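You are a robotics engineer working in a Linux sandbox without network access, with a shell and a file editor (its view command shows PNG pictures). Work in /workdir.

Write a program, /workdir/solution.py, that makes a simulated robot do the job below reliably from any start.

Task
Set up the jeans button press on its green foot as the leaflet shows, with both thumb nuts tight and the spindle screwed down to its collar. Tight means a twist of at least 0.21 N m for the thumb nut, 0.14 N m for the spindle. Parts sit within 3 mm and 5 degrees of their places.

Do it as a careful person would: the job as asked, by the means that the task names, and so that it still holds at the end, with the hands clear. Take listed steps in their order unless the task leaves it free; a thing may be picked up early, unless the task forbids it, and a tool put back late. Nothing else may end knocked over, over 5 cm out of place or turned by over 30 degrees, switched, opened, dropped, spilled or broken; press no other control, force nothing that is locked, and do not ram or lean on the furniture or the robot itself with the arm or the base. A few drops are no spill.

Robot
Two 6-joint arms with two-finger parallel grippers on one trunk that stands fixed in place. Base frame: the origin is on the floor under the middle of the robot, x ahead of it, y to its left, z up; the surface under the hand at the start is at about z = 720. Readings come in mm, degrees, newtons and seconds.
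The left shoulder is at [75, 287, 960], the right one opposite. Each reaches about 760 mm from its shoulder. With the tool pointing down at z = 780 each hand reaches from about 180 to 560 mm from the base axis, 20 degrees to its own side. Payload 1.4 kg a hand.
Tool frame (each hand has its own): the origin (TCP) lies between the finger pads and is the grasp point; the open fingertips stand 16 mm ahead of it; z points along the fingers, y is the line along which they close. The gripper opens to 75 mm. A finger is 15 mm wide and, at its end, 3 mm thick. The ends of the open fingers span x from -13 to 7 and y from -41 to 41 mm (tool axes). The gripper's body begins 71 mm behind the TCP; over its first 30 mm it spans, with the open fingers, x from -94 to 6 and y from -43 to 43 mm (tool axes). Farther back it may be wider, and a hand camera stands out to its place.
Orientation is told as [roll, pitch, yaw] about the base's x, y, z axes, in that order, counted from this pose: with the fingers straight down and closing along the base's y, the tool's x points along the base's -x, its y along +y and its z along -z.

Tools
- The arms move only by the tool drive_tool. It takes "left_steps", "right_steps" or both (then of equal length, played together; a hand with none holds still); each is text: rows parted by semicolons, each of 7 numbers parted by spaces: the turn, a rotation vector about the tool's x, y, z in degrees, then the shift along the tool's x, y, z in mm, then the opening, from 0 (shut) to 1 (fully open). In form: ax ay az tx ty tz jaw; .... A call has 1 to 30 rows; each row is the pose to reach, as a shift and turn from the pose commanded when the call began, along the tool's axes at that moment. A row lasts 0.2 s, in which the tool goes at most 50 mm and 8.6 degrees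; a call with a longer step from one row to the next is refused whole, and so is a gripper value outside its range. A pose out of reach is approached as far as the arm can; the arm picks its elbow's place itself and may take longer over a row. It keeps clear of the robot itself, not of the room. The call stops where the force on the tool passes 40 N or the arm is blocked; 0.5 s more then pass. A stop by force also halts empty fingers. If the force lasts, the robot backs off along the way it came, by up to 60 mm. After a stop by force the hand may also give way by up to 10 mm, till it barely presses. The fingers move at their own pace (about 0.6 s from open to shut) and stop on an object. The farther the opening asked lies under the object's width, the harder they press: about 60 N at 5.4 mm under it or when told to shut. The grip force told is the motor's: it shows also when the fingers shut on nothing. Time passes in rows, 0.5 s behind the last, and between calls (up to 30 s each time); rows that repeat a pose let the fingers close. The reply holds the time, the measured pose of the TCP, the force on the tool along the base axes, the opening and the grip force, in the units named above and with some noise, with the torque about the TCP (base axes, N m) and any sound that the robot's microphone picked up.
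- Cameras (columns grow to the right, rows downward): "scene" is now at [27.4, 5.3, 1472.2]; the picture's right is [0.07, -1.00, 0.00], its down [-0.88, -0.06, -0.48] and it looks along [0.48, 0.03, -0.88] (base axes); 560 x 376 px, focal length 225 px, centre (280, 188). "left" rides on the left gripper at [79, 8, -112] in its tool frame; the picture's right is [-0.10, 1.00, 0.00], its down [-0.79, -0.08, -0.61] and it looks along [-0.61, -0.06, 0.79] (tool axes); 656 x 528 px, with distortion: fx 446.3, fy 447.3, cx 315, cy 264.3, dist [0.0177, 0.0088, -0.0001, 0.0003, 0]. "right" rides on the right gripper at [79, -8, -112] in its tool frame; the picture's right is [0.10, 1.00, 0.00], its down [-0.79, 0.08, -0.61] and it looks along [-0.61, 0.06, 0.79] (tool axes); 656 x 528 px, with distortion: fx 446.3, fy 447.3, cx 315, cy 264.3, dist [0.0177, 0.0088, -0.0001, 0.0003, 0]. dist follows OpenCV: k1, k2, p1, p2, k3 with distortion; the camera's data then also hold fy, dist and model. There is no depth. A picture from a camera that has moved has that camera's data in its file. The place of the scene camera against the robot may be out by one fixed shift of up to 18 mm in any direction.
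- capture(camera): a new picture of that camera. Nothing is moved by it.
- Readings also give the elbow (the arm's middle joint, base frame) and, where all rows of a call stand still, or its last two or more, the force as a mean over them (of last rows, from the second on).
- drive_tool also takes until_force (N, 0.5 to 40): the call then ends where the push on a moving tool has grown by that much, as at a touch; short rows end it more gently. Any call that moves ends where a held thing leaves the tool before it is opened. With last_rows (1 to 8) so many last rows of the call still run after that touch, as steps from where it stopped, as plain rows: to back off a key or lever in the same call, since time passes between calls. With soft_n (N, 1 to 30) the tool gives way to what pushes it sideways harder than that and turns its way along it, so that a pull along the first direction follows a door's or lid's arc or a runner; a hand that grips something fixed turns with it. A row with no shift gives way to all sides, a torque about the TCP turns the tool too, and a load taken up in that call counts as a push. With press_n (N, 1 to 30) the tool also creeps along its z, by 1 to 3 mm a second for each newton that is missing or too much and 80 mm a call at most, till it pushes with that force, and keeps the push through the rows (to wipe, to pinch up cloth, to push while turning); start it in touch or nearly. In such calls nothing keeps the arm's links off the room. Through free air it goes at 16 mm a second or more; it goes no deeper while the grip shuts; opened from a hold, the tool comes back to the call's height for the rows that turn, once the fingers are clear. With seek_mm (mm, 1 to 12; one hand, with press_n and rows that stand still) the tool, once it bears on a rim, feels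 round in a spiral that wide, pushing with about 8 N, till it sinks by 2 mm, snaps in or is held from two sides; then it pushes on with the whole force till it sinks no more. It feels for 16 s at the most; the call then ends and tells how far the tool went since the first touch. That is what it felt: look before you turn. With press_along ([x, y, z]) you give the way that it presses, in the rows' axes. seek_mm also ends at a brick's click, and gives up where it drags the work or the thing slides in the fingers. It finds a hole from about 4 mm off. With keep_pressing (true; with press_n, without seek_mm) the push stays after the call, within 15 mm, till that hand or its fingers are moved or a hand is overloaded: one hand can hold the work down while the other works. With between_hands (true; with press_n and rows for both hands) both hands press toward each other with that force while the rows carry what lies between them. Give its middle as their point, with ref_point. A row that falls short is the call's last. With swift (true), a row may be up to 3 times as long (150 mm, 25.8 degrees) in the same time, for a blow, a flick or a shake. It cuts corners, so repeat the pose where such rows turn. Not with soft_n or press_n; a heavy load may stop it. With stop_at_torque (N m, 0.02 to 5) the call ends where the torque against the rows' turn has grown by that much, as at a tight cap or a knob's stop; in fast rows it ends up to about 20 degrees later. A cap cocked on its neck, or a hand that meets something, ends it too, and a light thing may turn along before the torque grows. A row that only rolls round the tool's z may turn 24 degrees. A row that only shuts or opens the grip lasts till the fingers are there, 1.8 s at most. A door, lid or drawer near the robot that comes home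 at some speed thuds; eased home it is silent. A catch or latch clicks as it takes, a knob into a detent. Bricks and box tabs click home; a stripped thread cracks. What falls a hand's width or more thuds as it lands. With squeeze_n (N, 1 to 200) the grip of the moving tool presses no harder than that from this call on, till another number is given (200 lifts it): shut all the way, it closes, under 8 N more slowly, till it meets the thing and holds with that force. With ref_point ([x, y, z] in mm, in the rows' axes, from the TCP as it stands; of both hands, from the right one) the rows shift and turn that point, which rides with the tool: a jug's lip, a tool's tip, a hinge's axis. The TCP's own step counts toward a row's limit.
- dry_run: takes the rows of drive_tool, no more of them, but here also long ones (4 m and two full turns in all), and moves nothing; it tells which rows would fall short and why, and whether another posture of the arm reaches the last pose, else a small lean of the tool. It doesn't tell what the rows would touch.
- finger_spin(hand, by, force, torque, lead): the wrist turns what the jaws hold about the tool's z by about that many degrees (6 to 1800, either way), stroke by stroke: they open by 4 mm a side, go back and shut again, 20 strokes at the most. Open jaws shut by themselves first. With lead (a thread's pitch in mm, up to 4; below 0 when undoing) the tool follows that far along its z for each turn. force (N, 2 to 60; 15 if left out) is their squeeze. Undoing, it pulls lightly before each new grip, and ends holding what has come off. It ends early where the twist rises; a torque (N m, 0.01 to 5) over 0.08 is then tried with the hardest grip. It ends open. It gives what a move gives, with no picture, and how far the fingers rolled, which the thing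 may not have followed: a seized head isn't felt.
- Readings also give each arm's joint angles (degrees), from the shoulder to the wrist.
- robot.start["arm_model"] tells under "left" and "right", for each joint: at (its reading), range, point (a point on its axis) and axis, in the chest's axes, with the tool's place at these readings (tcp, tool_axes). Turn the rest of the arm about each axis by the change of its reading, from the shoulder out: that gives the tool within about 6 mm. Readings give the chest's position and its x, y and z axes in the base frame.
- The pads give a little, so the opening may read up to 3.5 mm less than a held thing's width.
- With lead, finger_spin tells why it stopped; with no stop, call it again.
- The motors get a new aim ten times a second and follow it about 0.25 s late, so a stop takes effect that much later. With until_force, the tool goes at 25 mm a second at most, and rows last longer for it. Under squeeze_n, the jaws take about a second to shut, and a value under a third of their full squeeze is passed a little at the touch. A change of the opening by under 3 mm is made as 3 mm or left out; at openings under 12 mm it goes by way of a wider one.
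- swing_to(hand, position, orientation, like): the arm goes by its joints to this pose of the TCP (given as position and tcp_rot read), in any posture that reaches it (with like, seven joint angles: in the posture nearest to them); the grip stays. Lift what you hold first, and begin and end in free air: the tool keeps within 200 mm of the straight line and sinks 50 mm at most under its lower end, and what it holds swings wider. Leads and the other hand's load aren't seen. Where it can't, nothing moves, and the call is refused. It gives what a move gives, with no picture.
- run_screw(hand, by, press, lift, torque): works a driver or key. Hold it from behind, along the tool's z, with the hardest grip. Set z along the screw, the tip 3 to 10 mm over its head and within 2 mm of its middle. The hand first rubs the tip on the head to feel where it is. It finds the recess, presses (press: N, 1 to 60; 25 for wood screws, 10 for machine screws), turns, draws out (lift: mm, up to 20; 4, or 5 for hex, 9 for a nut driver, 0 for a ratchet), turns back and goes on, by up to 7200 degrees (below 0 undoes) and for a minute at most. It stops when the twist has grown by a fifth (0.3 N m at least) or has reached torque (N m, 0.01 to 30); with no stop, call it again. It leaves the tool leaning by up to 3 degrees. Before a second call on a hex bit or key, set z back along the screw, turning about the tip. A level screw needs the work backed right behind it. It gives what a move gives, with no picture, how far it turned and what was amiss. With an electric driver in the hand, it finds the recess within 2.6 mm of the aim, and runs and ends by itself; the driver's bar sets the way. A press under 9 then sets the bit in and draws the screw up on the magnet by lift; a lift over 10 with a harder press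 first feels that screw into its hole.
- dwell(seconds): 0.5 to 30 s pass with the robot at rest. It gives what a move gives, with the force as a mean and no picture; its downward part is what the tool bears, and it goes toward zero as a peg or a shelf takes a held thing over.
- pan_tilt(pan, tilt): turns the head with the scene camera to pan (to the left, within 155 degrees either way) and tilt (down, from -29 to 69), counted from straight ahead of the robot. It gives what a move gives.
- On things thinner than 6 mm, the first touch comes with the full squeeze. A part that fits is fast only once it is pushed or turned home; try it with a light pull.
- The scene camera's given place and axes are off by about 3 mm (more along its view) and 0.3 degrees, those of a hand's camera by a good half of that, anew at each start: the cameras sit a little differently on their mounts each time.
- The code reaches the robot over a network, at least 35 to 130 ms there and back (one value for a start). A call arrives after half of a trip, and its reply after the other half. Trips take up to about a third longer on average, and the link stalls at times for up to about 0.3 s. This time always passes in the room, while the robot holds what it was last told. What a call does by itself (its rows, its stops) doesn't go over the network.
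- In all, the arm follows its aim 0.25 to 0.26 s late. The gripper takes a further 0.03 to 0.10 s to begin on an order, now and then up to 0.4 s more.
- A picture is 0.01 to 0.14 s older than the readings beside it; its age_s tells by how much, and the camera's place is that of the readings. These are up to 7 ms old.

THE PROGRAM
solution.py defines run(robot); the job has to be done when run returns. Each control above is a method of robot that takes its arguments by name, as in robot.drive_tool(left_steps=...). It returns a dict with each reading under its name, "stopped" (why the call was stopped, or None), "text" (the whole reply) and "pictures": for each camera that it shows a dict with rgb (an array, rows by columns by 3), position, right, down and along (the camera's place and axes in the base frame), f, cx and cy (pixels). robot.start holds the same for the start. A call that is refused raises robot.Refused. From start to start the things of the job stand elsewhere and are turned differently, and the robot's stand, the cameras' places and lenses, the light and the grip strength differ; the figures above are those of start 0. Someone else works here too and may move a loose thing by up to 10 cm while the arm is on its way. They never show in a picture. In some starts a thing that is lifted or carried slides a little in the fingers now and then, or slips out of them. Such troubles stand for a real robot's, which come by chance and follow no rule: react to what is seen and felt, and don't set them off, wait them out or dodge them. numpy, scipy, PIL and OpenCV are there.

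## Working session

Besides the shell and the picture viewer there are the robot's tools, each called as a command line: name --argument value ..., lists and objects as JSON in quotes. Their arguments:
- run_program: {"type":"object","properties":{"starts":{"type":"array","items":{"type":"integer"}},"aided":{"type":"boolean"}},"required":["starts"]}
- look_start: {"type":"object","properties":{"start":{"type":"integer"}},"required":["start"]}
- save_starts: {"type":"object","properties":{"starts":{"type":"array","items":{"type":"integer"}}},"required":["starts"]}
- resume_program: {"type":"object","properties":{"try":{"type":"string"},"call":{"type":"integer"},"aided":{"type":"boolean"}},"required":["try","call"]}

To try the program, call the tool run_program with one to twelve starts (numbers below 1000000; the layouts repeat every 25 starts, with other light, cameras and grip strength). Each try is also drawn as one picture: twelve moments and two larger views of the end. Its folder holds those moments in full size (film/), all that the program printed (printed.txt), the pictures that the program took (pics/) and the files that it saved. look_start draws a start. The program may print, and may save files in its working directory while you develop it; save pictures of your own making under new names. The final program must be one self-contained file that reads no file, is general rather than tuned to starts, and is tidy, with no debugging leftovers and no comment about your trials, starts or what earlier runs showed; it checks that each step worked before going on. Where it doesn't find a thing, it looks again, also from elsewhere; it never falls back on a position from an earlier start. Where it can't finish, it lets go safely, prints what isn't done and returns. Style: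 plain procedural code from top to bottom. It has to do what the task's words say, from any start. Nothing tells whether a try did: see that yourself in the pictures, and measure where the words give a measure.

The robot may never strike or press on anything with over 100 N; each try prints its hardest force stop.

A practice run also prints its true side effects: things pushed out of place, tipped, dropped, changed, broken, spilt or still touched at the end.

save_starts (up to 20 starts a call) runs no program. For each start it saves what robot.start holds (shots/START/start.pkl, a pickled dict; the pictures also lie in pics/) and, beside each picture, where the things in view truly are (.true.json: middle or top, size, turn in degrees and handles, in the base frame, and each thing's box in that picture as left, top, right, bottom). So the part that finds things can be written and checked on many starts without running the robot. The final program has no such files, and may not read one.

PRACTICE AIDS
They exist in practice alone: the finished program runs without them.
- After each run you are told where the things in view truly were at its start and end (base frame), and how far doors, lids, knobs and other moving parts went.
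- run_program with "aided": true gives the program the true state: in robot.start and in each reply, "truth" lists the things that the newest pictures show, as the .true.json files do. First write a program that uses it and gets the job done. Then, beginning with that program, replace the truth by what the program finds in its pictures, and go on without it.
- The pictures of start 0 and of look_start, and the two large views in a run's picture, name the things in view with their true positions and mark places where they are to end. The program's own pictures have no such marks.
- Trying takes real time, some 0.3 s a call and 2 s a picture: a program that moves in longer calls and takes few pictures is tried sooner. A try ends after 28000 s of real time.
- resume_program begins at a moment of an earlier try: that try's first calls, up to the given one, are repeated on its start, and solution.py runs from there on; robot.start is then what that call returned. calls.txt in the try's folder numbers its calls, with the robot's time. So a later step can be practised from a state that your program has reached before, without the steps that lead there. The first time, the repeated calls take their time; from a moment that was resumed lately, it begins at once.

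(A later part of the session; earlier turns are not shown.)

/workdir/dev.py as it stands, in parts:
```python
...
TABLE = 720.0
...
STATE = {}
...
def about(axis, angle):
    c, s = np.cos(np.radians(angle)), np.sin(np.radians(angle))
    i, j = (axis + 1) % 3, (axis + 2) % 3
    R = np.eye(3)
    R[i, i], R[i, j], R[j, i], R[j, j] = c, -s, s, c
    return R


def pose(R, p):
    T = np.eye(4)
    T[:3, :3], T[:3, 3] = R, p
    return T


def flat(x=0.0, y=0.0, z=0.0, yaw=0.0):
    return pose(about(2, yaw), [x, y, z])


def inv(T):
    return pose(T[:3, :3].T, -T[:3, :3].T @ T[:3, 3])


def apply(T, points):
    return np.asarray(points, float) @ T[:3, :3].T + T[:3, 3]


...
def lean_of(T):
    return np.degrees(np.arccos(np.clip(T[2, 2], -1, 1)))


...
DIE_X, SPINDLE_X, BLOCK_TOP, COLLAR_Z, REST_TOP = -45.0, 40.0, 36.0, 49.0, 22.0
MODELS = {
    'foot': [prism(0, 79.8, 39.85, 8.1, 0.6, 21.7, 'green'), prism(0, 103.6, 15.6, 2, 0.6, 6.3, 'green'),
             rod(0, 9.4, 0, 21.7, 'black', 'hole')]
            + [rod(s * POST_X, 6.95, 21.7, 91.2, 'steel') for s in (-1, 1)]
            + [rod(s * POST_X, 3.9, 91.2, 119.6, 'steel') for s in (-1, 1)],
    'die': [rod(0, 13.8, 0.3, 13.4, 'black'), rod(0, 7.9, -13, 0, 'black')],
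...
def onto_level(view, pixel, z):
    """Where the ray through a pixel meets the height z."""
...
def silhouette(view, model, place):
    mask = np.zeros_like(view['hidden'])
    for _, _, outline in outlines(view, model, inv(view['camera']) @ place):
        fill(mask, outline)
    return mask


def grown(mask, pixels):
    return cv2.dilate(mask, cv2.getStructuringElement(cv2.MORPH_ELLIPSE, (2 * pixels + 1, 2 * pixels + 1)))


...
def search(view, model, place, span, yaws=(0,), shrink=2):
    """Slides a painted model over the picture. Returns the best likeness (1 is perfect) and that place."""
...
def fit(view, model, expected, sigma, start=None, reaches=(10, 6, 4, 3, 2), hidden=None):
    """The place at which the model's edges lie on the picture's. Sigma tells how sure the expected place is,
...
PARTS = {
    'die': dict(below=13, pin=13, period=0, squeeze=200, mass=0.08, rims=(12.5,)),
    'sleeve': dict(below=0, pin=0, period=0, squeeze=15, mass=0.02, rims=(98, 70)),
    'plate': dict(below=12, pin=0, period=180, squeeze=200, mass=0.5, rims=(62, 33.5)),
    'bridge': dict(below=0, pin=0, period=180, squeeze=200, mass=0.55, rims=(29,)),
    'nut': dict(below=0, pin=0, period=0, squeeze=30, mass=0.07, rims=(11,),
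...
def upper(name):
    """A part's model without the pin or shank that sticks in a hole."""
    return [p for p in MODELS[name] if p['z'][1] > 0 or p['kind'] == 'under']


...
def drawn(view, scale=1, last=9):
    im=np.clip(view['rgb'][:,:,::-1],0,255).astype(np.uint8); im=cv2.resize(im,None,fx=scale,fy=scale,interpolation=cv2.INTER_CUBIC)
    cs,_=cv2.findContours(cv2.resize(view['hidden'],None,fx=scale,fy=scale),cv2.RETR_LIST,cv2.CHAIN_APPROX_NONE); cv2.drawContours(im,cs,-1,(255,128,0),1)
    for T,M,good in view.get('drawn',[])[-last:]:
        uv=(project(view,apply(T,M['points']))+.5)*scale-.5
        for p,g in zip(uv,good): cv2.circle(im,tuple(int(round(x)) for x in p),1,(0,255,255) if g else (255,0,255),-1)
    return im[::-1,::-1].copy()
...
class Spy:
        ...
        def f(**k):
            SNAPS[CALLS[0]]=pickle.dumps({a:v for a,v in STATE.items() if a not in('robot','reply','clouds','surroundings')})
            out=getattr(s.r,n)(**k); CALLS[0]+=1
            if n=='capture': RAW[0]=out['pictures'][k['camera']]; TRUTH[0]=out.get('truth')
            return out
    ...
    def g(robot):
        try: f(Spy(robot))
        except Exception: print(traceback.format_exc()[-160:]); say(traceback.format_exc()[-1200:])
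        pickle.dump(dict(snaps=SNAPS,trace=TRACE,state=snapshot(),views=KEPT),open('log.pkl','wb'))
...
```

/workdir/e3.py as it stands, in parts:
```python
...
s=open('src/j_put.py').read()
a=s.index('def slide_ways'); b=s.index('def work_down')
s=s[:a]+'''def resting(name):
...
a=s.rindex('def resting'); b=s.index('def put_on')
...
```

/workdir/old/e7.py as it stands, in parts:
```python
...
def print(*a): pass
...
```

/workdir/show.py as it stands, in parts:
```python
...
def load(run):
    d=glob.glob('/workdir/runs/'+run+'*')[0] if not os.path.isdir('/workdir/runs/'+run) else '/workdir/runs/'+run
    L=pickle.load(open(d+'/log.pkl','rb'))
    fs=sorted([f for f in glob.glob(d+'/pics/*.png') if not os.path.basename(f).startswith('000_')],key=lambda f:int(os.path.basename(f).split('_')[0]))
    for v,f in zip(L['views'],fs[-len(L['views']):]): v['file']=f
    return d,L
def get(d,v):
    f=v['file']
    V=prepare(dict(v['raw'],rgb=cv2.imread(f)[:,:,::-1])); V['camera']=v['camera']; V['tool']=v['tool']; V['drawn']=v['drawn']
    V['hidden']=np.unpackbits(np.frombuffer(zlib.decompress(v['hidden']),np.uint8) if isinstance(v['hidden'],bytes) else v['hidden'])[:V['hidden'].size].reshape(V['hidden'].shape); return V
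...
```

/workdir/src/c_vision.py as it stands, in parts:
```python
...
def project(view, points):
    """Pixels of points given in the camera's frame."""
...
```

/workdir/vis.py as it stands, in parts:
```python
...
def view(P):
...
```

```bash
cd /workdir; cat src/k_screw.py src/l_run.py src/z_debug.py build.py x16.py show.py st.py
```

```text
# ---------------------------------------------------------------- screwing

STROKE_GAP = 14.0
TWIST_MARGIN = 0.08  # N m, for the joints' friction in the reading


def arc(plan, start, end, rise, pitch=0.0):
    """Tool poses that turn about the thread's axis from one yaw to another."""
    yaws = np.linspace(start, end, max(int(np.ceil(abs(end - start) / 7.5)), 1) + 1)[1:]
    return [flat(z=rise + pitch * (yaw - start) / 360) @ holding_at(plan, yaw) for yaw in yaws]


def turn_through(plan, start, end, rise, push=0.0):
    """Turns the held part clockwise along its thread. Returns the twist that the wrist reads at the end."""
    steer(plan, arc(plan, start, end, rise, PARTS[plan['name']]['pitch']), [0, 0, -push])
    return STATE['reply'][plan['hand'] + '_torque'][2]


def start_nut(plan):
    """Sets the held nut on its stud and turns it till a light pull doesn't take it off."""
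    hand, how, rim = plan['hand'], plan['how'], PARTS['nut']['rims'][0]
    seat, things = foot_place() @ plan['seat'], press_things()
    first, last = stroke_range(hand, how, seat, plan['tilt'], rim + 15, things)
    first = plan['seat_yaw'] = max(np.arange(first, min(last + 75, first - 1), -10), key=lambda yaw: round(
        ease(hand, grip_pose(how, seat, yaw, plan['tilt']), rim + 15, how['width'], things), 1))
    last = max(last, first - 150)
    bring(plan, rim + 4)
    for _ in range(5):
        pass_rim(plan, rim)
        yaw = last if apart(tool(hand) @ plan['held'], plan['foot'] @ plan['seat']) < 7 else first
        turn_through(plan, first, yaw, min(rise_of(plan), THREAD), push=4)
        rep(plan, 'turned')  #D
        steer(plan, line(tool(hand), flat(z=8) @ tool(hand), 2), [0, 0, 2])
        rep(plan, 'pulled')  #D
        measure(plan, 0.5)
        if 3 < rise_of(plan) < rim + 2.5 and apart(tool(hand) @ plan['held'], plan['foot'] @ plan['seat']) < 8.5:
            let_go(plan, STROKE_GAP)
            return
        move(hand, flat(z=max(rim + 12 - rise_of(plan), 1)) @ tool(hand), step=4)
        glide(hand, arc(plan, yaw, first, rim + 12))
    raise Trouble('its thread does not take')


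def plan_strokes(name, seat):
    """The hand and tilt that give the longest strokes."""
    how, options = GRIPS[name], []
    for hand in SIDE:
        for tilt in TILTS:
            first, last = stroke_range(hand, how, foot_place() @ seat, tilt, THREAD + 25, press_things())
            span = (first - last) // how['period'] * how['period'] if how['period'] else first - last
            middle = (first + last) / 2
            rating = min(span, 200) - abs(tilt - 15) + 15 * (not parked(hand))
            options.append((rating, hand, tilt, middle + span / 2, middle - span / 2))
    _, hand, tilt, first, last = max(options)
    if first == last:
        raise Trouble('no hand can turn it')
    say('strokes', hand, tilt, first, last)  #D
    return dict(name=name, how=how, hand=hand, tilt=tilt, seat=seat, foot=foot_place(), seat_yaw=first,
                first=first, last=last, held=inv(grip_pose(how, flat(), 0, tilt)))


def next_hold(plan, rise):
    """Looks at the part on its thread. Returns its rise, and the yaw at which the fingers fit it for a stroke."""
    seen, period = seen_in_line(plan, rise), plan['how']['period']
    if not period:
        return seen[2, 3], plan['first']
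    return seen[2, 3], plan['first'] + 6 - (plan['first'] + 6 - yaw_of(plan['foot'] @ plan['seat'] @ seen)) % period


def stroke(plan, start, rise, idle):
    """One stroke, in short steps near the seat and in tiny ones once the part bears on it. It ends where the
    fingers slip. Returns the twists beyond the idle one that were read last, while it bore."""
    part, last = PARTS[plan['name']], plan['last']
    yaw, bearing = start, []
    while yaw > last - 4 * len(bearing[:1]) and len(bearing) < 8:
        before = tool(plan['hand']) @ plan['held']
        end = yaw - 3 if bearing else max(yaw - (part['step'] if rise < 3 else 360), last)
        level = max(rise - part['pitch'] * (start - yaw) / 360, 0)
        wrench = turn_through(plan, yaw, end, level, 3 * (rise > THREAD - 1.5)) - idle
        say('  twist', wrench, 'idle', idle, 'grip', STATE['reply'][plan['hand'] + '_gripper_force'], 'gap', gap_of(plan['hand']), 'rise', rise, rise_of(plan), 'walk', apart(before, tool(plan['hand']) @ plan['held'])) if wrench > 0.1 or end <= last else 0  #D
        yaw = end
        if bearing or wrench > 0.6 * part['tight'] + 0.03:
            bearing.append(wrench)
            if is_tight(plan, bearing) or wrench < max(bearing) - 0.08 or apart(before, tool(plan['hand']) @ plan['held']) > 4:
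                break
    return bearing or [wrench]


def is_tight(plan, twists):
    return sum(wrench > PARTS[plan['name']]['tight'] + TWIST_MARGIN for wrench in twists) > 1


def screw_down(name, seat, rise):
    """Turns a part that sits on its thread, stroke by stroke, until it is down and tight.

    The fingers' squeeze limits the twist, as they slip. It is raised until the wrist reads enough."""
    plan, part = plan_strokes(name, seat), PARTS[name]
    hand, first, last, gap = plan['hand'], plan['first'], plan['last'], plan['how']['width'] + STROKE_GAP
    park(other(hand))
    travel(hand, flat(z=rise + 25) @ holding_at(plan), gap)
    rise, start = next_hold(plan, rise)
    move(hand, flat(z=rise) @ holding_at(plan, start), step=8)
    advance = part['pitch'] * (first - last) / 360
    squeeze, idle, recent, unseen, spent, due = part['turning'], [0.09], [], 0, 0.0, rise
    while spent < due + 5 + 6 * advance:
        STATE['plan'] = plan
        set_fingers(hand, 0, squeeze)
        friction = np.clip(np.median(idle), 0.04, 0.2)
        twists = stroke(plan, start, rise, friction)
        recent = recent[-8:] * (max(twists) > 0.6 * part['tight']) + twists
        if is_tight(plan, recent):
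            let_go(plan, STROKE_GAP)
            if seen_in_line(plan, 0)[2, 3] > 4:
                raise Trouble('it is tight before it is down')
            return
        bears = max(twists) > 0.6 * part['tight']
        if rise > 3:
            idle.append(friction + twists[-1])
        if bears or spent > due + 2.5:
            squeeze = min(1.3 * squeeze, 2.2 * part['turning'])
        set_fingers(hand, gap)
        STATE['plan'] = None
        rise, spent, unseen, start = max(rise - advance, 0), spent + advance, unseen + 1, first
        glide(hand, arc(plan, first + wrap(yaw_of(tool(hand)) - first + 150) - 150, first, rise))
        if unseen > 2 or bears:
            (rise, start), unseen = next_hold(plan, rise), 0
            if start != first:
                glide(hand, arc(plan, first, start, rise))
    raise Trouble('it turns without getting tight')


# ---------------------------------------------------------------- the job

STEPS = [('die', flat(z=FOOT_TOP)), ('sleeve', flat(-POST_X, 0, FOOT_TOP)), ('sleeve', flat(POST_X, 0, FOOT_TOP)),
         ('plate', flat(z=FOOT_TOP + 36)), ('bridge', flat(z=POST_TOP)), ('nut', flat(-POST_X, 0, POST_TOP + 18)),
         ('nut', flat(POST_X, 0, POST_TOP + 18)), ('spindle', flat(z=POST_TOP + 26))]


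def start_state(robot):
    STATE.clear()
    STATE.update({'robot': robot, 'reply': robot.start, 'errors': np.zeros(28), 'foot views': [], 'head shift': flat(),
                  'head': None, 'adrift': set(SIDE), 'clouds': {}, 'fitted': [], 'loose': [], 'astray': [],
                  'plan': None})
    STATE['command'] = {hand: read_pose(hand) for hand in SIDE}
    STATE['mount'] = {hand: inv(read_pose(hand)) @ camera_pose(robot.start['pictures'][hand]) for hand in SIDE}
    STATE['gap'] = {hand: FULL_GAP for hand in SIDE}
    STATE['load'] = {hand: 0.0 for hand in SIDE}
    STATE['bias'] = {hand: np.zeros(6) for hand in SIDE}
    STATE['strain'] = {hand: np.zeros(6) for hand in SIDE}


def recover():
    """After a trouble, fingers that hold nothing firmly open and rise."""
    plan = STATE['plan']
    if plan and not (holds(plan) and 'seat' in plan and STATE['load'][plan['hand']]):
        let_go(plan, 8)


def rise_on_press(name, seat):
    """How high the part stands over its seat, or None if it isn't there. One that sits badly is noted as astray."""
    plan = dict(name=name, seat=seat, foot=foot_place())
    view = look_at(apply(foot_place() @ seat, [0, 0, 15]), max(clear_height(), TABLE + seat[2, 3] + 100))
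    rises = np.r_[np.arange(0, PARTS[name]['rims'][-1] - 4, 8), PARTS[name]['rims']]
    seen = seen_on_seat(view, plan, rises) if view else None
    if seen is None:
        return None
    if apart(seen, flat()) < 3 and lean_of(seen) < 5 and seen[2, 3] < 1.4 * resting(name) + 2.5:
        return seen[2, 3]
    STATE['astray'] = [(1.0, name, foot_place() @ seat @ seen)]
    return None


def fit_part(name, seat):
    """Tries until the part is on its seat."""
    for attempt in range(8):
        try:
            recover()
            rise = rise_on_press(name, seat) if attempt and not STATE['plan'] else None
            if rise is None:
                plan = STATE['plan'] or take(name, seat, attempt)
                (start_nut if name == 'nut' else put_on)(plan)
            if 'pitch' in PARTS[name]:
                screw_down(name, seat, THREAD - 1 if rise is None else rise)
            STATE['fitted'].append((name, seat))
            say('FITTED', name, attempt)  #D
            return
        except Trouble as trouble:
            print('The %s: %s.' % (name, str(trouble).split(' (the readings')[0].split(';')[0]))
            say('TROUBLE', name, trouble, truth(name))  #D
    raise Trouble('the %s is not in its place' % name)


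def run(robot):
    start_state(robot)
    find_foot()
    for name, seat in STEPS:
        fit_part(name, seat)
    for hand in SIDE:
        park(hand)
    head_view(0, 58)  #D
    print('DONE')  #D

import pickle, time, zlib
np.set_printoptions(precision=1, suppress=True, linewidth=220)
def drawn(view, scale=1, last=9):
    im=np.clip(view['rgb'][:,:,::-1],0,255).astype(np.uint8); im=cv2.resize(im,None,fx=scale,fy=scale,interpolation=cv2.INTER_CUBIC)
    cs,_=cv2.findContours(cv2.resize(view['hidden'],None,fx=scale,fy=scale),cv2.RETR_LIST,cv2.CHAIN_APPROX_NONE); cv2.drawContours(im,cs,-1,(255,128,0),1)
    for T,M,good in view.get('drawn',[])[-last:]:
        uv=(project(view,apply(T,M['points']))+.5)*scale-.5
        for p,g in zip(uv,good): cv2.circle(im,tuple(int(round(x)) for x in p),1,(0,255,255) if g else (255,0,255),-1)
    return im[::-1,::-1].copy()
import copy, traceback
KEPT=[]; DEBUG=open('debug.txt','a',buffering=1) if __name__!='dev' else None
def say(*a):
    print('[%d %.0f]'%(CALLS[0],STATE['reply']['time_s']),*[round(float(x),2) if isinstance(x,(float,np.floating)) else ({k:round(float(v),2) if isinstance(v,(float,np.floating)) else v for k,v in x.items()} if isinstance(x,dict) else x) for x in a],file=DEBUG)
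SNAPS={}; CALLS=[0]; TRACE=[]; TRUTH=[None]; RAW=[None]
def trace(hand,options):
    r=STATE['reply']; TRACE.append(dict(call=CALLS[0],hand=hand,cmd=STATE['command'][hand].copy(),read=read_pose(hand),tool=tool(hand),options=options,F=r[hand+'_wrist_force'],T=r[hand+'_torque'],gap=gap_of(hand),grip=r[hand+'_gripper_force'],stopped=r['stopped'],t=r['time_s'],text=extra(r)))
    if 'sound' in r['text'] or 'heard' in r['text']: say('   SOUND',extra(r))
def rep(plan, tag):
    h = plan['hand']; r = STATE['reply']
    say(tag, 'rise', rise_of(plan), 'xy', (tool(h) @ plan['held'])[:2, 3] - (plan['foot'] @ plan['seat'])[:2, 3], 'lag', lag(h), 'T', r[h + '_torque'][2], 'F', r[h + '_wrist_force'][2], 'gap', gap_of(h), r[h + '_gripper_force'])
def extra(r):
    return ' | '.join(l for l in r['text'].splitlines() if not l.startswith(('time_s','left_','right_','chest','head pan')))
def restore(robot):
    import zlib,base64
    STATE.clear(); STATE.update(pickle.loads(zlib.decompress(base64.b64decode(SAVED[1])))); CALLS[0]=SAVED[0]
    STATE.update(robot=robot,reply=robot.start,clouds={}); STATE.setdefault('strain',{h:np.zeros(6) for h in SIDE}); STATE.setdefault('astray',[]); STATE['surroundings']=[m.astype(float) for m in STATE['surroundings']]
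def truth(name):
    return [(t['centre'],t['yaw'],t.get('tilt')) for t in TRUTH[0] or [] if name in t['name']]
def keep(hand,view):
    KEPT.append(dict(call=CALLS[0],hand=hand,raw={k:x for k,x in RAW[0].items() if k!='rgb'},truth=TRUTH[0],gap=gap_of(hand) if hand in SIDE else 0,camera=view['camera'],tool=view.get('tool'),joints=view.get('joints'),drawn=view.setdefault('drawn',[]),hidden=zlib.compress(np.packbits(view['hidden']).tobytes())))
class Spy:
    def __init__(s,r): s.r=r; s.start=r.start; s.Refused=r.Refused
    def __getattr__(s,n):
        def f(**k):
            SNAPS[CALLS[0]]=pickle.dumps({a:v for a,v in STATE.items() if a not in('robot','reply','clouds','surroundings')})
            out=getattr(s.r,n)(**k); CALLS[0]+=1
            if n=='capture': RAW[0]=out['pictures'][k['camera']]; TRUTH[0]=out.get('truth')
            return out
        return f
def snapshot():
    return copy.deepcopy({k:v for k,v in STATE.items() if k not in('robot','reply','clouds')})
def debug_run(f):
    def g(robot):
        try: f(Spy(robot))
        except Exception: print(traceback.format_exc()[-160:]); say(traceback.format_exc()[-1200:])
        pickle.dump(dict(snaps=SNAPS,trace=TRACE,state=snapshot(),views=KEPT),open('log.pkl','wb'))
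    return g
run=debug_run(run)
import glob,sys,re,pickle,zlib,base64
def source(final=False,extra=(),saved=''):
    fs=sorted(glob.glob('/workdir/src/[a-y]_*.py')); t=''.join(open(f).read() for f in fs)
    if final: t=''.join(l for l in t.splitlines(True) if not l.rstrip().endswith('#D'))
    else: t+=open('/workdir/src/z_debug.py').read()+saved+''.join(open(e).read() for e in extra)
    return t
if __name__=='__main__':
    final='final' in sys.argv; saved=''
    for a in sys.argv[1:]:
        if a.startswith('at='):
            run,call=a[3:].split(':'); d=(glob.glob('/workdir/runs/'+run)+sorted(glob.glob('/workdir/runs/'+run+'*')))[0]; L=pickle.load(open(d+'/log.pkl','rb'))
            S=L.get('snaps',{}).get(int(call)); S=pickle.loads(S) if S else L['state']
            S['surroundings']=[m.clip(0,255).astype('uint8') for m in L['state']['surroundings']]
            saved='\nSAVED=(%s,%r)\n'%(call,base64.b64encode(zlib.compress(pickle.dumps(S))))
    t=source(final,[a for a in sys.argv[1:] if a.endswith('.py')],saved)
    open('/workdir/solution.py','w').write(t); open('/workdir/dev.py','w').write(source()); compile(t,'s','exec'); print(len(t.splitlines()),'lines')

def run(robot):
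    start_state(robot)
    find_foot()
    rng = np.random.default_rng(int(abs(STATE['errors'][0]) * 1e5))
    out = []
    names = {'die': 'cup die', 'sleeve': 'sleeve', 'plate': 'punch plate', 'bridge': 'bridge', 'nut': 'thumb nut', 'spindle': 'spindle'}
    for k in (1, 5, 4, 3, 0, 7):
        name, seat = STEPS[k]
        try:
            plan = take(name, seat, 0)
            hand = plan['hand']; plan['foot'] = foot_place()
            origin = (tool(hand) @ plan['held'])[:3, 3] - [0, 0, PARTS[name]['below'] + 22]
            goal = flat(z=PARTS[name]['rims'][0] + 18) @ holding_at(plan)
            z = clear_height() + PARTS[name]['below'] + plan['how']['tip']
            up = raised(hand, tool(hand), z)
            path = line(tool(hand), up, 10) + line(up, raised(hand, goal, z), 10)
            n = min(int(rng.uniform(1, 22)), len(path) - 3)
            glide(hand, path[:n][::-3][::-1])
            at = (tool(hand) @ plan['held'])[:3, 3]
            STATE['load'][hand] = 0
            set_fingers(hand, plan['how']['width'] + 3); set_fingers(hand, 75); STATE['plan'] = None
            head_view(0, 58)
            ts = [t for t in TRUTH[0] if names[name] in t['name']]
            if not ts:
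                print(name, 'from', (at - origin).round(), 'UNSEEN'); look_at(np.r_[at[:2], TABLE], TABLE + 200)
                ts = [t for t in TRUTH[0] if names[name] in t['name']]
            if not ts: continue
            t = min(ts, key=lambda t: np.hypot(*(t['centre'][:2] - at[:2])) - 200 * (t['tilt'] > 5))
            print(name, 'from', (at - origin).round(), 'lies', (t['centre'] - np.r_[at[:2], TABLE]).round(), t['tilt'])
            look_at(np.r_[t['centre'][:2], TABLE + 10], TABLE + 170)
            out.append((name, CALLS[0], t))
            STATE['loose'] = [s for s in STATE['loose'] if s[1] != 'plate on rest' or name != 'plate']
        except Trouble as e:
            print(name, 'trouble', str(e)[:50]); recover()
    pickle.dump(out, open('drops.pkl', 'wb'))
run = debug_run(run)
from dev import *
import sys,glob,os
def load(run):
    d=glob.glob('/workdir/runs/'+run+'*')[0] if not os.path.isdir('/workdir/runs/'+run) else '/workdir/runs/'+run
    L=pickle.load(open(d+'/log.pkl','rb'))
    fs=sorted([f for f in glob.glob(d+'/pics/*.png') if not os.path.basename(f).startswith('000_')],key=lambda f:int(os.path.basename(f).split('_')[0]))
    for v,f in zip(L['views'],fs[-len(L['views']):]): v['file']=f
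    return d,L
def get(d,v):
    f=v['file']
    V=prepare(dict(v['raw'],rgb=cv2.imread(f)[:,:,::-1])); V['camera']=v['camera']; V['tool']=v['tool']; V['drawn']=v['drawn']
    V['hidden']=np.unpackbits(np.frombuffer(zlib.decompress(v['hidden']),np.uint8) if isinstance(v['hidden'],bytes) else v['hidden'])[:V['hidden'].size].reshape(V['hidden'].shape); return V
if __name__=='__main__':
    d,L=load(sys.argv[1]); ims=[]
    for c in sys.argv[2:]:
        v=min(L['views'],key=lambda v:abs(v['call']-int(c))); im=drawn(get(d,v))
        im=im[110:528,70:590].copy() if v['hand']!='scene' else cv2.resize(im[::-1,::-1],(520,418))
        cv2.putText(im,str(v['call']),(5,20),0,0.7,(0,0,255),2); ims.append(im)
    n=3 if len(ims)>4 or len(ims)==3 else 2
    while len(ims)%n: ims.append(ims[0]*0)
    cv2.imwrite('/workdir/v/a.png',np.vstack([np.hstack(ims[i:i+n]) for i in range(0,len(ims),n)]))
from dev import *
import sys
def state_at(run,call):
    L=pickle.load(open('/workdir/runs/%s/log.pkl'%run,'rb')); STATE.clear(); STATE.update(L['state']); STATE.update(pickle.loads(L['snaps'][call])); STATE['clouds']={}
    STATE['reply']=pickle.load(open('/workdir/shots/0/start.pkl','rb')); return L
```

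```bash
cd /workdir; python3 build.py; cat > t_drop.py <<'E'
from show import *
def drops():
    for d in sorted(glob.glob('/workdir/runs/042_*')):
        if not os.path.exists(d+'/drops.pkl'): continue
        _,L=load(os.path.basename(d))
        for name,call,t in pickle.load(open(d+'/drops.pkl','rb')):
            v=[v for v in L['views'] if v['call']<=call][-1]
            yield d,L,name,call,t,v
if __name__=='__main__':
    ims=[]
    for d,L,name,call,t,v in drops():
        print(d[-7:],name,call,v['hand'],t['centre'].round(),t['yaw'],t['tilt'],np.round(t['size']))
        if (t['tilt']>3 or name in('die','spindle')) and v['hand']!='scene':
            V=get(d,v); p=project(V,apply(inv(V['camera']),[t['centre']]))[0].astype(int)
            im=np.clip(V['rgb'][:,:,::-1],0,255).astype(np.uint8); im=cv2.copyMakeBorder(im,200,200,200,200,0)
            im=im[p[1]+200-120:p[1]+200+120,p[0]+200-130:p[0]+200+130].copy()
            cv2.putText(im,'%s %s %d'%(d[-2:],name,t['tilt']),(3,18),0,0.6,(0,0,255),2); ims.append(im)
    while len(ims)%5: ims.append(ims[0]*0)
    cv2.imwrite('v/a.png',np.vstack([np.hstack(ims[i:i+5]) for i in range(0,len(ims),5)]))
E
python3 t_drop.py
```

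```text
1835 linesTraceback (most recent call last):
  File "/workdir/t_drop.py", line 12, in <module>
    print(d[-7:],name,call,v['hand'],t['centre'].round(),t['yaw'],t['tilt'],np.round(t['size']))
                                     ^^^^^^^^^^^^^^^^^
AttributeError: 'list' object has no attribute 'round'. Did you mean: 'count'?
```

View /workdir/v/a.png

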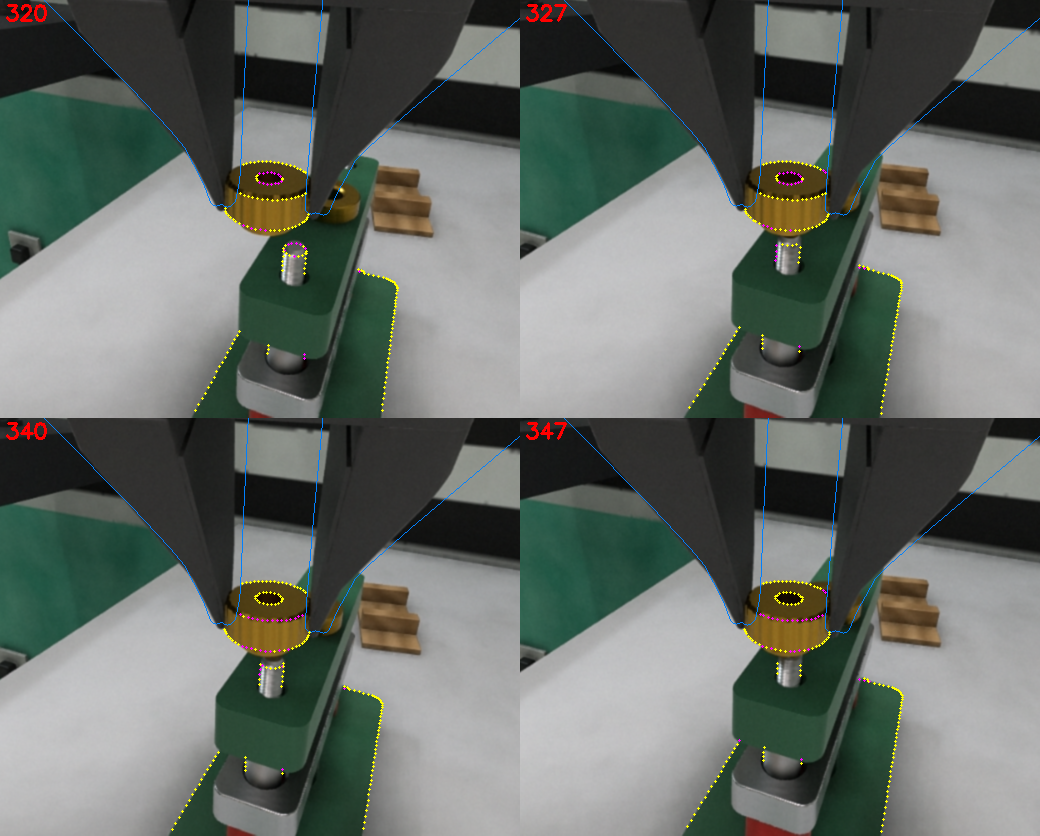

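```bash
cd /workdir; sed -i "s/t\['centre'\].round()/np.round(t['centre'])/" t_drop.py; python3 t_drop.py
```

```text
_start1 sleeve 69 left [410.  58. 738.] -8.0 0 [26. 25. 36.]
_start1 nut 93 right [380. -51. 728.] 180.0 0 [28. 28. 16.]
_start1 bridge 117 left [337. 193. 733.] 98.0 0 [136.  32.  26.]
start11 sleeve 69 left [433. 366. 732.] 72.0 90 [26. 25. 36.]
start11 nut 93 right [426.  -8. 728.] -169.0 0 [28. 28. 16.]
start11 plate 126 left [502. 260. 740.] -93.0 10 [136.  32.  26.]
start11 die 153 left [557. 260. 734.] 178.0 90 [28. 28. 27.]
start11 spindle 179 right [ 515. -277.  753.] -22.0 107 [50. 43. 83.]
start15 sleeve 70 right [348. -61. 738.] -179.0 0 [26. 25. 36.]
start15 bridge 104 left [627. 215. 733.] 100.0 0 [136.  32.  26.]
start15 plate 128 left [444. 243. 736.] -124.0 90 [136.  32.  26.]
start16 sleeve 69 left [364.   7. 732.] 144.0 90 [26. 25. 36.]
_start2 sleeve 70 left [468. 315. 738.] -74.0 0 [26. 25. 36.]
_start2 nut 95 right [ 344. -179.  728.] 149.0 0 [28. 28. 16.]
_start2 bridge 122 left [557.  77. 733.] -13.0 0 [136.  32.  26.]
_start2 die 153 right [524. -47. 734.] 140.0 90 [28. 28. 27.]
_start2 spindle 178 right [ 476. -164.  765.] -126.0 0 [50. 43. 83.]
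start21 sleeve 71 right [428. -16. 732.] -88.0 90 [26. 25. 36.]
start21 nut 97 right [ 321. -121.  728.] -2.0 0 [28. 28. 16.]
start21 bridge 123 left [551. 195. 733.] 162.0 0 [136.  32.  26.]
start21 plate 149 left [436. 282. 733.] -20.0 180 [136.  32.  26.]
start21 die 174 right [500. -78. 756.] -69.0 0 [28. 28. 27.]
start21 spindle 198 right [ 463. -162.  753.] 77.0 107 [50. 43. 83.]
start22 sleeve 72 left [342.  63. 732.] -19.0 90 [26. 25. 36.]
start22 nut 98 right [ 451. -283.  728.] -10.0 0 [28. 28. 16.]
start22 bridge 150 right [ 293. -101.  733.] -43.0 0 [136.  32.  26.]
start22 plate 174 left [393. 285. 738.] 144.0 176 [136.  32.  26.]
start22 die 199 right [ 454. -130.  766.] -123.0 60 [28. 28. 27.]
start22 spindle 224 right [ 401. -196.  765.] -127.0 0 [50. 43. 83.]
_start7 sleeve 72 left [495. 357. 738.] -72.0 0 [26. 25. 36.]
_start7 nut 96 right [ 413. -291.  728.] -155.0 0 [28. 28. 16.]
_start7 bridge 121 left [302. 317. 733.] 114.0 0 [136.  32.  26.]
_start7 plate 145 left [448. 249. 743.] -70.0 0 [136.  32.  26.]
_start7 die 170 right [542. -51. 763.] -107.0 27 [28. 28. 27.]
_start7 spindle 194 right [ 509. -134.  765.] -110.0 0 [50. 43. 83.]
```

View /workdir/v/a.png

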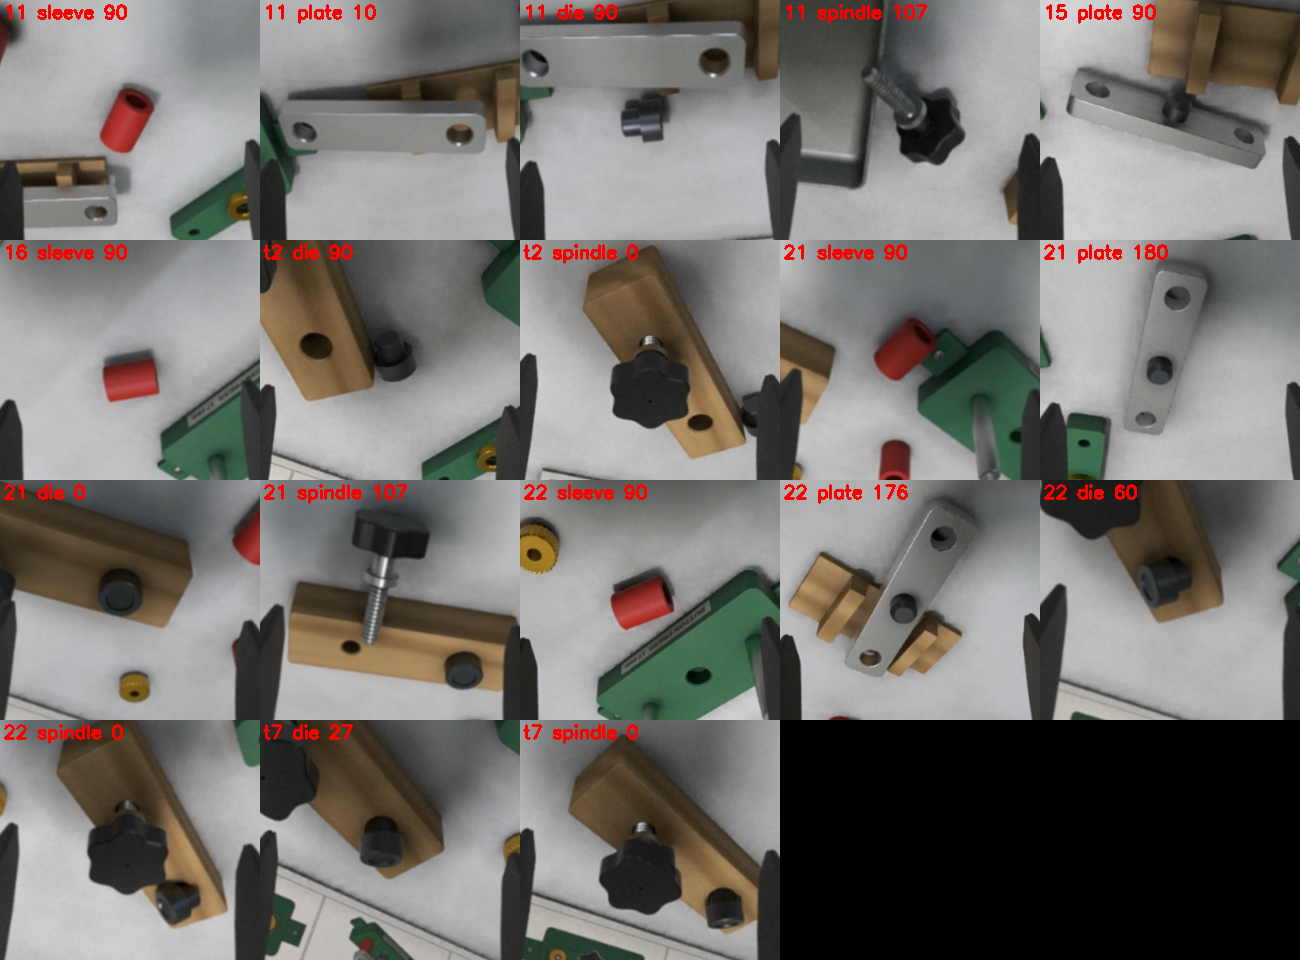

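```bash
cd /workdir; cp -r src src_042; cat > t_any.py <<'E'
from t_drop import *
import dev,time
LEANS = {'die': (0, 30, 65, 90, 180), 'sleeve': (0, 90), 'plate': (0, 90, 180), 'bridge': (0, 90, 180), 'nut': (0, 60, 90, 180), 'spindle': (0, 77, 107, 180)}
def lowest(name, place):
    return min(apply(place, np.c_[p['rim'], np.full(len(p['rim']), z)])[:, 2].min() for p in MODELS[name] for z in p['z'])
def middle_of(name, place):
    return apply(place, [0, 0, np.mean(MODELS[name][0]['z'])])
def lying(name, point, lean, yaw=0.0):
    T = pose(about(2, yaw) @ about(0, lean), 0)
    return flat(*(point - middle_of(name, T))[:2], point[2] - lowest(name, T)) @ T
def turns(name, lean, step):
    return range(0, 360 if lean % 180 else max(PARTS[name]['period'], 1), step)
def spot_part(view, name, shrink):
    middle = onto_level(view, view['centre'], TABLE)
    return max((search(view, MODELS[name], lying(name, middle, lean), 300, turns(name, lean, 30), shrink) for lean in LEANS[name]), key=lambda s: s[0])
def any_pose(view, name, point):
    eye, fits = view['camera'][:3, 3], []
    for lean in LEANS[name]:
      for y0 in ((0,180) if lean%180 else (0,)):
        likeness, place = search(view, MODELS[name], lying(name, np.r_[point[:2], TABLE], lean), 60, [y for y in turns(name, lean, 15) if y0<=y<y0+180], 3)
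        for support in (0, 12, 24, 36):
            ray = middle_of(name, place) - eye
            start = flat(*ray * support / ray[2]) @ place
            found = fit(view, MODELS[name], start, [8, 8, 3, 6, 6, 8], reaches=(12, 8, 6, 4, 3, 2))
            l2=search(view, MODELS[name], found['place'], 2, (0,), 2)[0]
            fits.append((l2 + found['share'] - support / 400, lean, support, likeness, l2, found['share'], found['good'], found['place']))
    return sorted(fits, key=lambda f: -f[0])
if __name__=='__main__':
  ims=[]
  for d,L,name,call,t,v in drops():
    if len(sys.argv)>1 and name not in sys.argv: continue
    STATE.clear(); STATE.update(L['state']); STATE.update(pickle.loads(L['snaps'][call-1])); V=get(d,v)
    if name=='die':
        for _,n,P in STATE['loose']:
            if 'block' in n: V['hidden']=V['hidden']|grown(silhouette(V,upper('spindle'),P@flat(SPINDLE_X,0,COLLAR_Z)),8)
    t0=time.time(); l,P=spot_part(V,name,6); t1=time.time(); fs=any_pose(V,name,middle_of(name,P)); f=fs[0]
    c=apply(f[-1],[0,0,(min(p['z'][0] for p in MODELS[name])+max(p['z'][1] for p in MODELS[name]))/2])
    o=next((g for g in fs if abs(lean_of(g[-1])-lean_of(f[-1]))>25 or g[-1][:3,2]@f[-1][:3,2]<0.8),f)
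    print(d[-2:],name,t['tilt'],'spot %.2f'%l,'best %.2f'%f[0],f[1:3],'%.2f %.2f %d'%f[4:7],'lean %.0f'%lean_of(f[-1]),c-t['centre'],'next %.2f %.0f'%(o[0],lean_of(o[-1])),'%.1f %.1f'%(t1-t0,time.time()-t1))
E
python3 t_any.py
```

```text
t1 sleeve 0 spot 0.77 best 1.71 (0, 0) 0.87 0.84 125 lean 1 [-9.3  9.1  1.1] next 1.30 94 0.2 0.4
t1 nut 0 spot 0.84 best 1.78 (0, 0) 0.90 0.88 105 lean 2 [-7.   9.  -0.4] next 1.58 79 0.2 0.7
t1 bridge 0 spot 0.77 best 1.16 (90, 24) 0.88 0.34 90 lean 93 [108.7 -57.9  26.5] next 1.10 177 0.3 0.8
11 sleeve 90 spot 0.82 best 1.73 (90, 0) 0.95 0.79 117 lean 89 [ 1.5 -3.4 -1.1] next 1.68 92 0.1 0.3
11 nut 0 spot 0.84 best 1.92 (0, 0) 0.92 1.00 15 lean 1 [ -42.4 -121.2   -0.2] next 1.80 170 0.2 0.5
11 plate 10 spot 0.78 best 1.78 (90, 0) 0.82 0.97 29 lean 91 [253.8 300.8  -3.9] next 1.75 1 0.4 0.6
11 die 90 spot 0.75 best 1.37 (65, 0) 0.87 0.49 62 lean 66 [-4.3 -3.7 -0.2] next 1.35 28 0.4 0.9
11 spindle 107 spot 0.84 best 1.36 (107, 0) 0.75 0.61 115 lean 106 [386.3 -93.7   2.9] next 1.31 107 0.3 0.9
15 sleeve 0 spot 0.85 best 1.82 (0, 0) 0.89 0.93 139 lean 1 [145.2  63.4  -2.4] next 1.52 81 0.1 0.3
15 bridge 0 spot 0.72 best 1.84 (0, 0) 0.94 0.90 309 lean 1 [-2.7  1.1 -3. ] next 1.62 179 0.3 1.0
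15 plate 90 spot 0.73 best 1.01 (90, 12) 0.86 0.17 30 lean 90 [-72.7  94.1  12.1] next 1.00 1 0.3 0.8
16 sleeve 90 spot 0.92 best 1.82 (90, 0) 0.97 0.84 76 lean 86 [ 11.4 -12.    0.3] next 1.80 95 0.1 0.3
t2 sleeve 0 spot 0.85 best 1.79 (0, 0) 0.87 0.92 137 lean 1 [-0.6  1.4 -1.7] next 1.39 100 0.1 0.4
t2 nut 0 spot 0.91 best 1.76 (0, 12) 0.91 0.88 98 lean 6 [-3.7 65.9 11.4] next 1.55 88 0.3 0.7
t2 bridge 0 spot 0.79 best 1.11 (90, 0) 0.86 0.25 52 lean 88 [-109.4  -29.3    4. ] next 1.09 92 0.3 0.9
t2 die 90 spot 0.81 best 1.27 (30, 0) 0.81 0.46 26 lean 29 [  -0.3 -131.7    1.2] next 1.26 84 0.4 0.9
t2 spindle 0 spot 0.81 best 1.22 (77, 0) 0.83 0.39 72 lean 80 [463.4   3.2 -28.6] next 1.20 111 0.3 0.9
21 sleeve 90 spot 0.89 best 1.82 (0, 0) 0.89 0.93 139 lean 1 [86.8 62.7  3.5] next 1.48 96 0.1 0.3
21 nut 0 spot 0.79 best 1.67 (0, 0) 0.89 0.78 92 lean 5 [-6.8 -7.5 -0.1] next 1.51 78 0.2 0.8
21 bridge 0 spot 0.82 best 1.19 (0, 0) 0.91 0.28 24 lean 0 [-107.4 -176.8    0.1] next 1.05 88 0.3 0.9
21 plate 180 spot 0.79 best 1.42 (90, 0) 0.71 0.71 208 lean 90 [300.5  37.3   5. ] next 1.29 112 0.3 0.7
21 die 0 spot 0.72 best 1.32 (30, 24) 0.71 0.67 76 lean 22 [420.7  68.7   3.6] next 1.14 66 0.3 0.8
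21 spindle 107 spot 0.82 best 1.14 (107, 12) 0.84 0.33 50 lean 106 [412.8  14.   14.1] next 1.12 106 0.3 0.8
22 sleeve 90 spot 0.86 best 1.72 (90, 0) 0.97 0.75 112 lean 90 [-3.1 -4.9  0.2] next 1.70 91 0.1 0.4
22 nut 0 spot 0.72 best 1.65 (0, 0) 0.87 0.79 93 lean 5 [-18.   -9.2  -1.6] next 1.50 77 0.3 0.7
22 bridge 0 spot 0.78 best 1.18 (90, 0) 0.86 0.32 87 lean 87 [138.3 130.6   5.1] next 1.15 176 0.4 0.8
22 plate 176 spot 0.74 best 1.15 (90, 0) 0.73 0.42 112 lean 85 [290.8 -14.4  -1.8] next 1.13 7 0.4 0.6
22 die 60 spot 0.73 best 1.21 (90, 0) 0.82 0.39 49 lean 91 [ -6.7 336.5 -31.7] next 1.11 65 0.3 0.8
22 spindle 0 spot 0.83 best 1.16 (107, 0) 0.78 0.38 58 lean 106 [415.4 -12.8 -10.4] next 1.15 77 0.3 0.9
t7 sleeve 0 spot 0.87 best 1.82 (0, 0) 0.89 0.93 139 lean 1 [ 8.4 -2.3 -2. ] next 1.42 99 0.1 0.4
t7 nut 0 spot 0.84 best 1.75 (0, 0) 0.91 0.84 100 lean 3 [ 0.5 -4.8 -0.7] next 1.45 179 0.2 0.7
t7 bridge 0 spot 0.83 best 1.31 (0, 24) 0.84 0.52 55 lean 5 [ 126.  -190.6   23.4] next 1.11 88 0.3 0.7
t7 plate 0 spot 0.75 best 1.21 (90, 0) 0.74 0.46 127 lean 92 [267.  -16.3  -6.2] next 1.15 2 0.2 0.6
t7 die 27 spot 0.76 best 1.43 (65, 24) 0.65 0.84 16 lean 65 [158.1 239.1  -5.7] next 1.42 30 0.3 0.6
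t7 spindle 0 spot 0.80 best 1.18 (77, 12) 0.80 0.40 76 lean 79 [406.3   9.5 -16.8] next 1.16 105 0.3 0.8
```

```bash
cd /workdir; python3 - <<'E'
s=open('t_any.py').read()
s=s.replace("l,P=spot_part(V,name,6); t1=time.time(); fs=any_pose(V,name,middle_of(name,P))","l=0; t1=time.time(); fs=any_pose(V,name,np.array(t['centre'])+np.r_[rng.uniform(-25,25,2),0])").replace("ims=[]","ims=[]; rng=np.random.default_rng(0)").replace("lean), 60,","lean), 90,")
s=s.replace("""'%.1f %.1f'%(t1-t0,time.time()-t1))""","""'%.1f'%(time.time()-t1))
    V['drawn']=[]; fit(V,MODELS[name],f[-1],[1]*6,reaches=(2,)); im=drawn(V)[::-1,::-1]; p=project(V,apply(inv(V['camera']),[t['centre']]))[0].astype(int)
    if t['tilt']>3 or name in('die','spindle','plate'): ims.append(cv2.copyMakeBorder(im,200,200,200,200,0)[p[1]+200-120:p[1]+200+120,p[0]+200-130:p[0]+200+130].copy())
  while len(ims)%5: ims.append(ims[0]*0)
  cv2.imwrite('v/a.png',np.vstack([np.hstack(ims[i:i+5]) for i in range(0,len(ims),5)]))""").replace("'spot %.2f'%l,","")
open('t_any.py','w').write(s)
E
python3 t_any.py
```

```text
t1 sleeve 0 best 1.71 (0, 0) 0.87 0.84 124 lean 1 [-9.3  9.1  1.1] next 1.30 102 0.4
t1 nut 0 best 1.79 (0, 0) 0.90 0.89 106 lean 2 [-7.   9.  -0.4] next 1.43 179 0.8
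t1 bridge 0 best 1.82 (0, 0) 0.92 0.90 310 lean 0 [-13.7   8.9   0.1] next 1.65 179 1.0
11 sleeve 90 best 1.72 (90, 0) 0.95 0.77 115 lean 89 [ 1.5 -3.4 -1.1] next 1.68 92 0.4
11 nut 0 best 1.80 (0, 0) 0.88 0.92 109 lean 0 [-5.3 -4.5  0.5] next 1.59 77 0.8
11 plate 10 best 0.99 (90, 0) 0.74 0.24 76 lean 82 [-13.3  -2.1  -1.1] next 0.95 6 0.9
11 die 90 best 1.37 (65, 0) 0.87 0.50 63 lean 66 [-4.3 -3.7 -0.2] next 1.36 90 1.0
11 spindle 107 best 1.23 (180, 0) 0.83 0.40 105 lean 174 [26.1 12.6  7.6] next 1.22 82 1.2
15 sleeve 0 best 1.76 (0, 0) 0.89 0.87 129 lean 1 [-4.7 -0.3 -0.9] next 1.36 107 0.4
15 bridge 0 best 1.84 (0, 0) 0.94 0.90 310 lean 1 [-2.7  1.1 -2.9] next 1.62 179 1.0
15 plate 90 best 1.29 (90, 24) 0.85 0.50 152 lean 93 [-20.5   8.6  21.8] next 1.25 8 1.0
16 sleeve 90 best 1.82 (90, 0) 0.97 0.84 76 lean 86 [ 11.4 -12.    0.4] next 1.70 89 0.4
t2 sleeve 0 best 1.80 (0, 0) 0.87 0.93 138 lean 1 [-0.6  1.4 -1.6] next 1.41 100 0.4
t2 nut 0 best 1.77 (0, 12) 0.91 0.89 99 lean 6 [-3.3 66.2 10.8] next 1.49 170 0.8
t2 bridge 0 best 1.73 (0, 0) 0.92 0.82 287 lean 0 [-1.3 -1.  -1.3] next 1.55 180 0.9
t2 die 90 best 1.70 (90, 0) 0.82 0.88 136 lean 91 [-4.1 -1.3 -2.2] next 1.50 63 1.1
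t2 spindle 0 best 1.45 (0, 0) 0.85 0.61 104 lean 1 [-3.1 -1.1 -2.8] next 1.13 105 1.1
21 sleeve 90 best 1.71 (90, 0) 0.93 0.78 116 lean 88 [-2.4 -7.7 -2. ] next 1.69 93 0.4
21 nut 0 best 1.67 (0, 0) 0.89 0.78 92 lean 5 [-6.8 -7.4 -0.2] next 1.50 77 0.7
21 bridge 0 best 1.83 (0, 0) 0.92 0.91 285 lean 0 [  2.2 -11.1  -0.7] next 1.68 180 0.8
21 plate 180 best 1.16 (180, 0) 0.87 0.29 75 lean 174 [-55.2  25.   -0.5] next 1.13 6 0.8
21 die 0 best 0.92 (65, 0) 0.80 0.12 14 lean 64 [-56.5   2.4 -22.8] next 0.91 29 1.0
21 spindle 107 best 1.24 (180, 0) 0.84 0.40 105 lean 180 [-25.7 -11.9   9.4] next 1.13 72 1.2
22 sleeve 90 best 1.72 (90, 0) 0.97 0.75 112 lean 90 [-3.1 -4.9  0.2] next 1.71 91 0.4
22 nut 0 best 1.65 (0, 0) 0.87 0.79 93 lean 4 [-18.   -9.3  -1.5] next 1.47 77 0.8
22 bridge 0 best 1.82 (0, 0) 0.91 0.91 305 lean 0 [-8.  -2.9 -1.2] next 1.68 180 0.9
22 plate 176 best 1.10 (90, 0) 0.83 0.27 84 lean 92 [-41.9  39.9  -3.5] next 1.07 174 0.9
22 die 60 best 0.95 (0, 12) 0.83 0.15 17 lean 1 [-58.2   6.1 -20.5] next 0.95 65 1.1
22 spindle 0 best 1.47 (0, 0) 0.84 0.63 107 lean 2 [-12.9  -7.6  -3. ] next 1.13 105 1.2
t7 sleeve 0 best 1.82 (0, 0) 0.89 0.93 139 lean 1 [ 8.6 -2.3 -2.1] next 1.41 99 0.4
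t7 nut 0 best 1.74 (0, 0) 0.91 0.83 99 lean 3 [ 0.5 -4.8 -0.7] next 1.52 79 0.9
t7 bridge 0 best 1.77 (0, 0) 0.91 0.86 291 lean 1 [ 9.  -0.1 -2.5] next 1.69 178 1.1
t7 plate 0 best 0.95 (0, 0) 0.87 0.07 14 lean 1 [-54.9  72.3  -9.8] next 0.91 180 0.9
t7 die 27 best 0.88 (30, 0) 0.81 0.06 6 lean 30 [-46.7  16.5 -27.5] next 0.82 65 1.1
t7 spindle 0 best 1.63 (0, 0) 0.85 0.78 136 lean 0 [ 5.1 -3.2 -3.5] next 1.13 65 1.3
```

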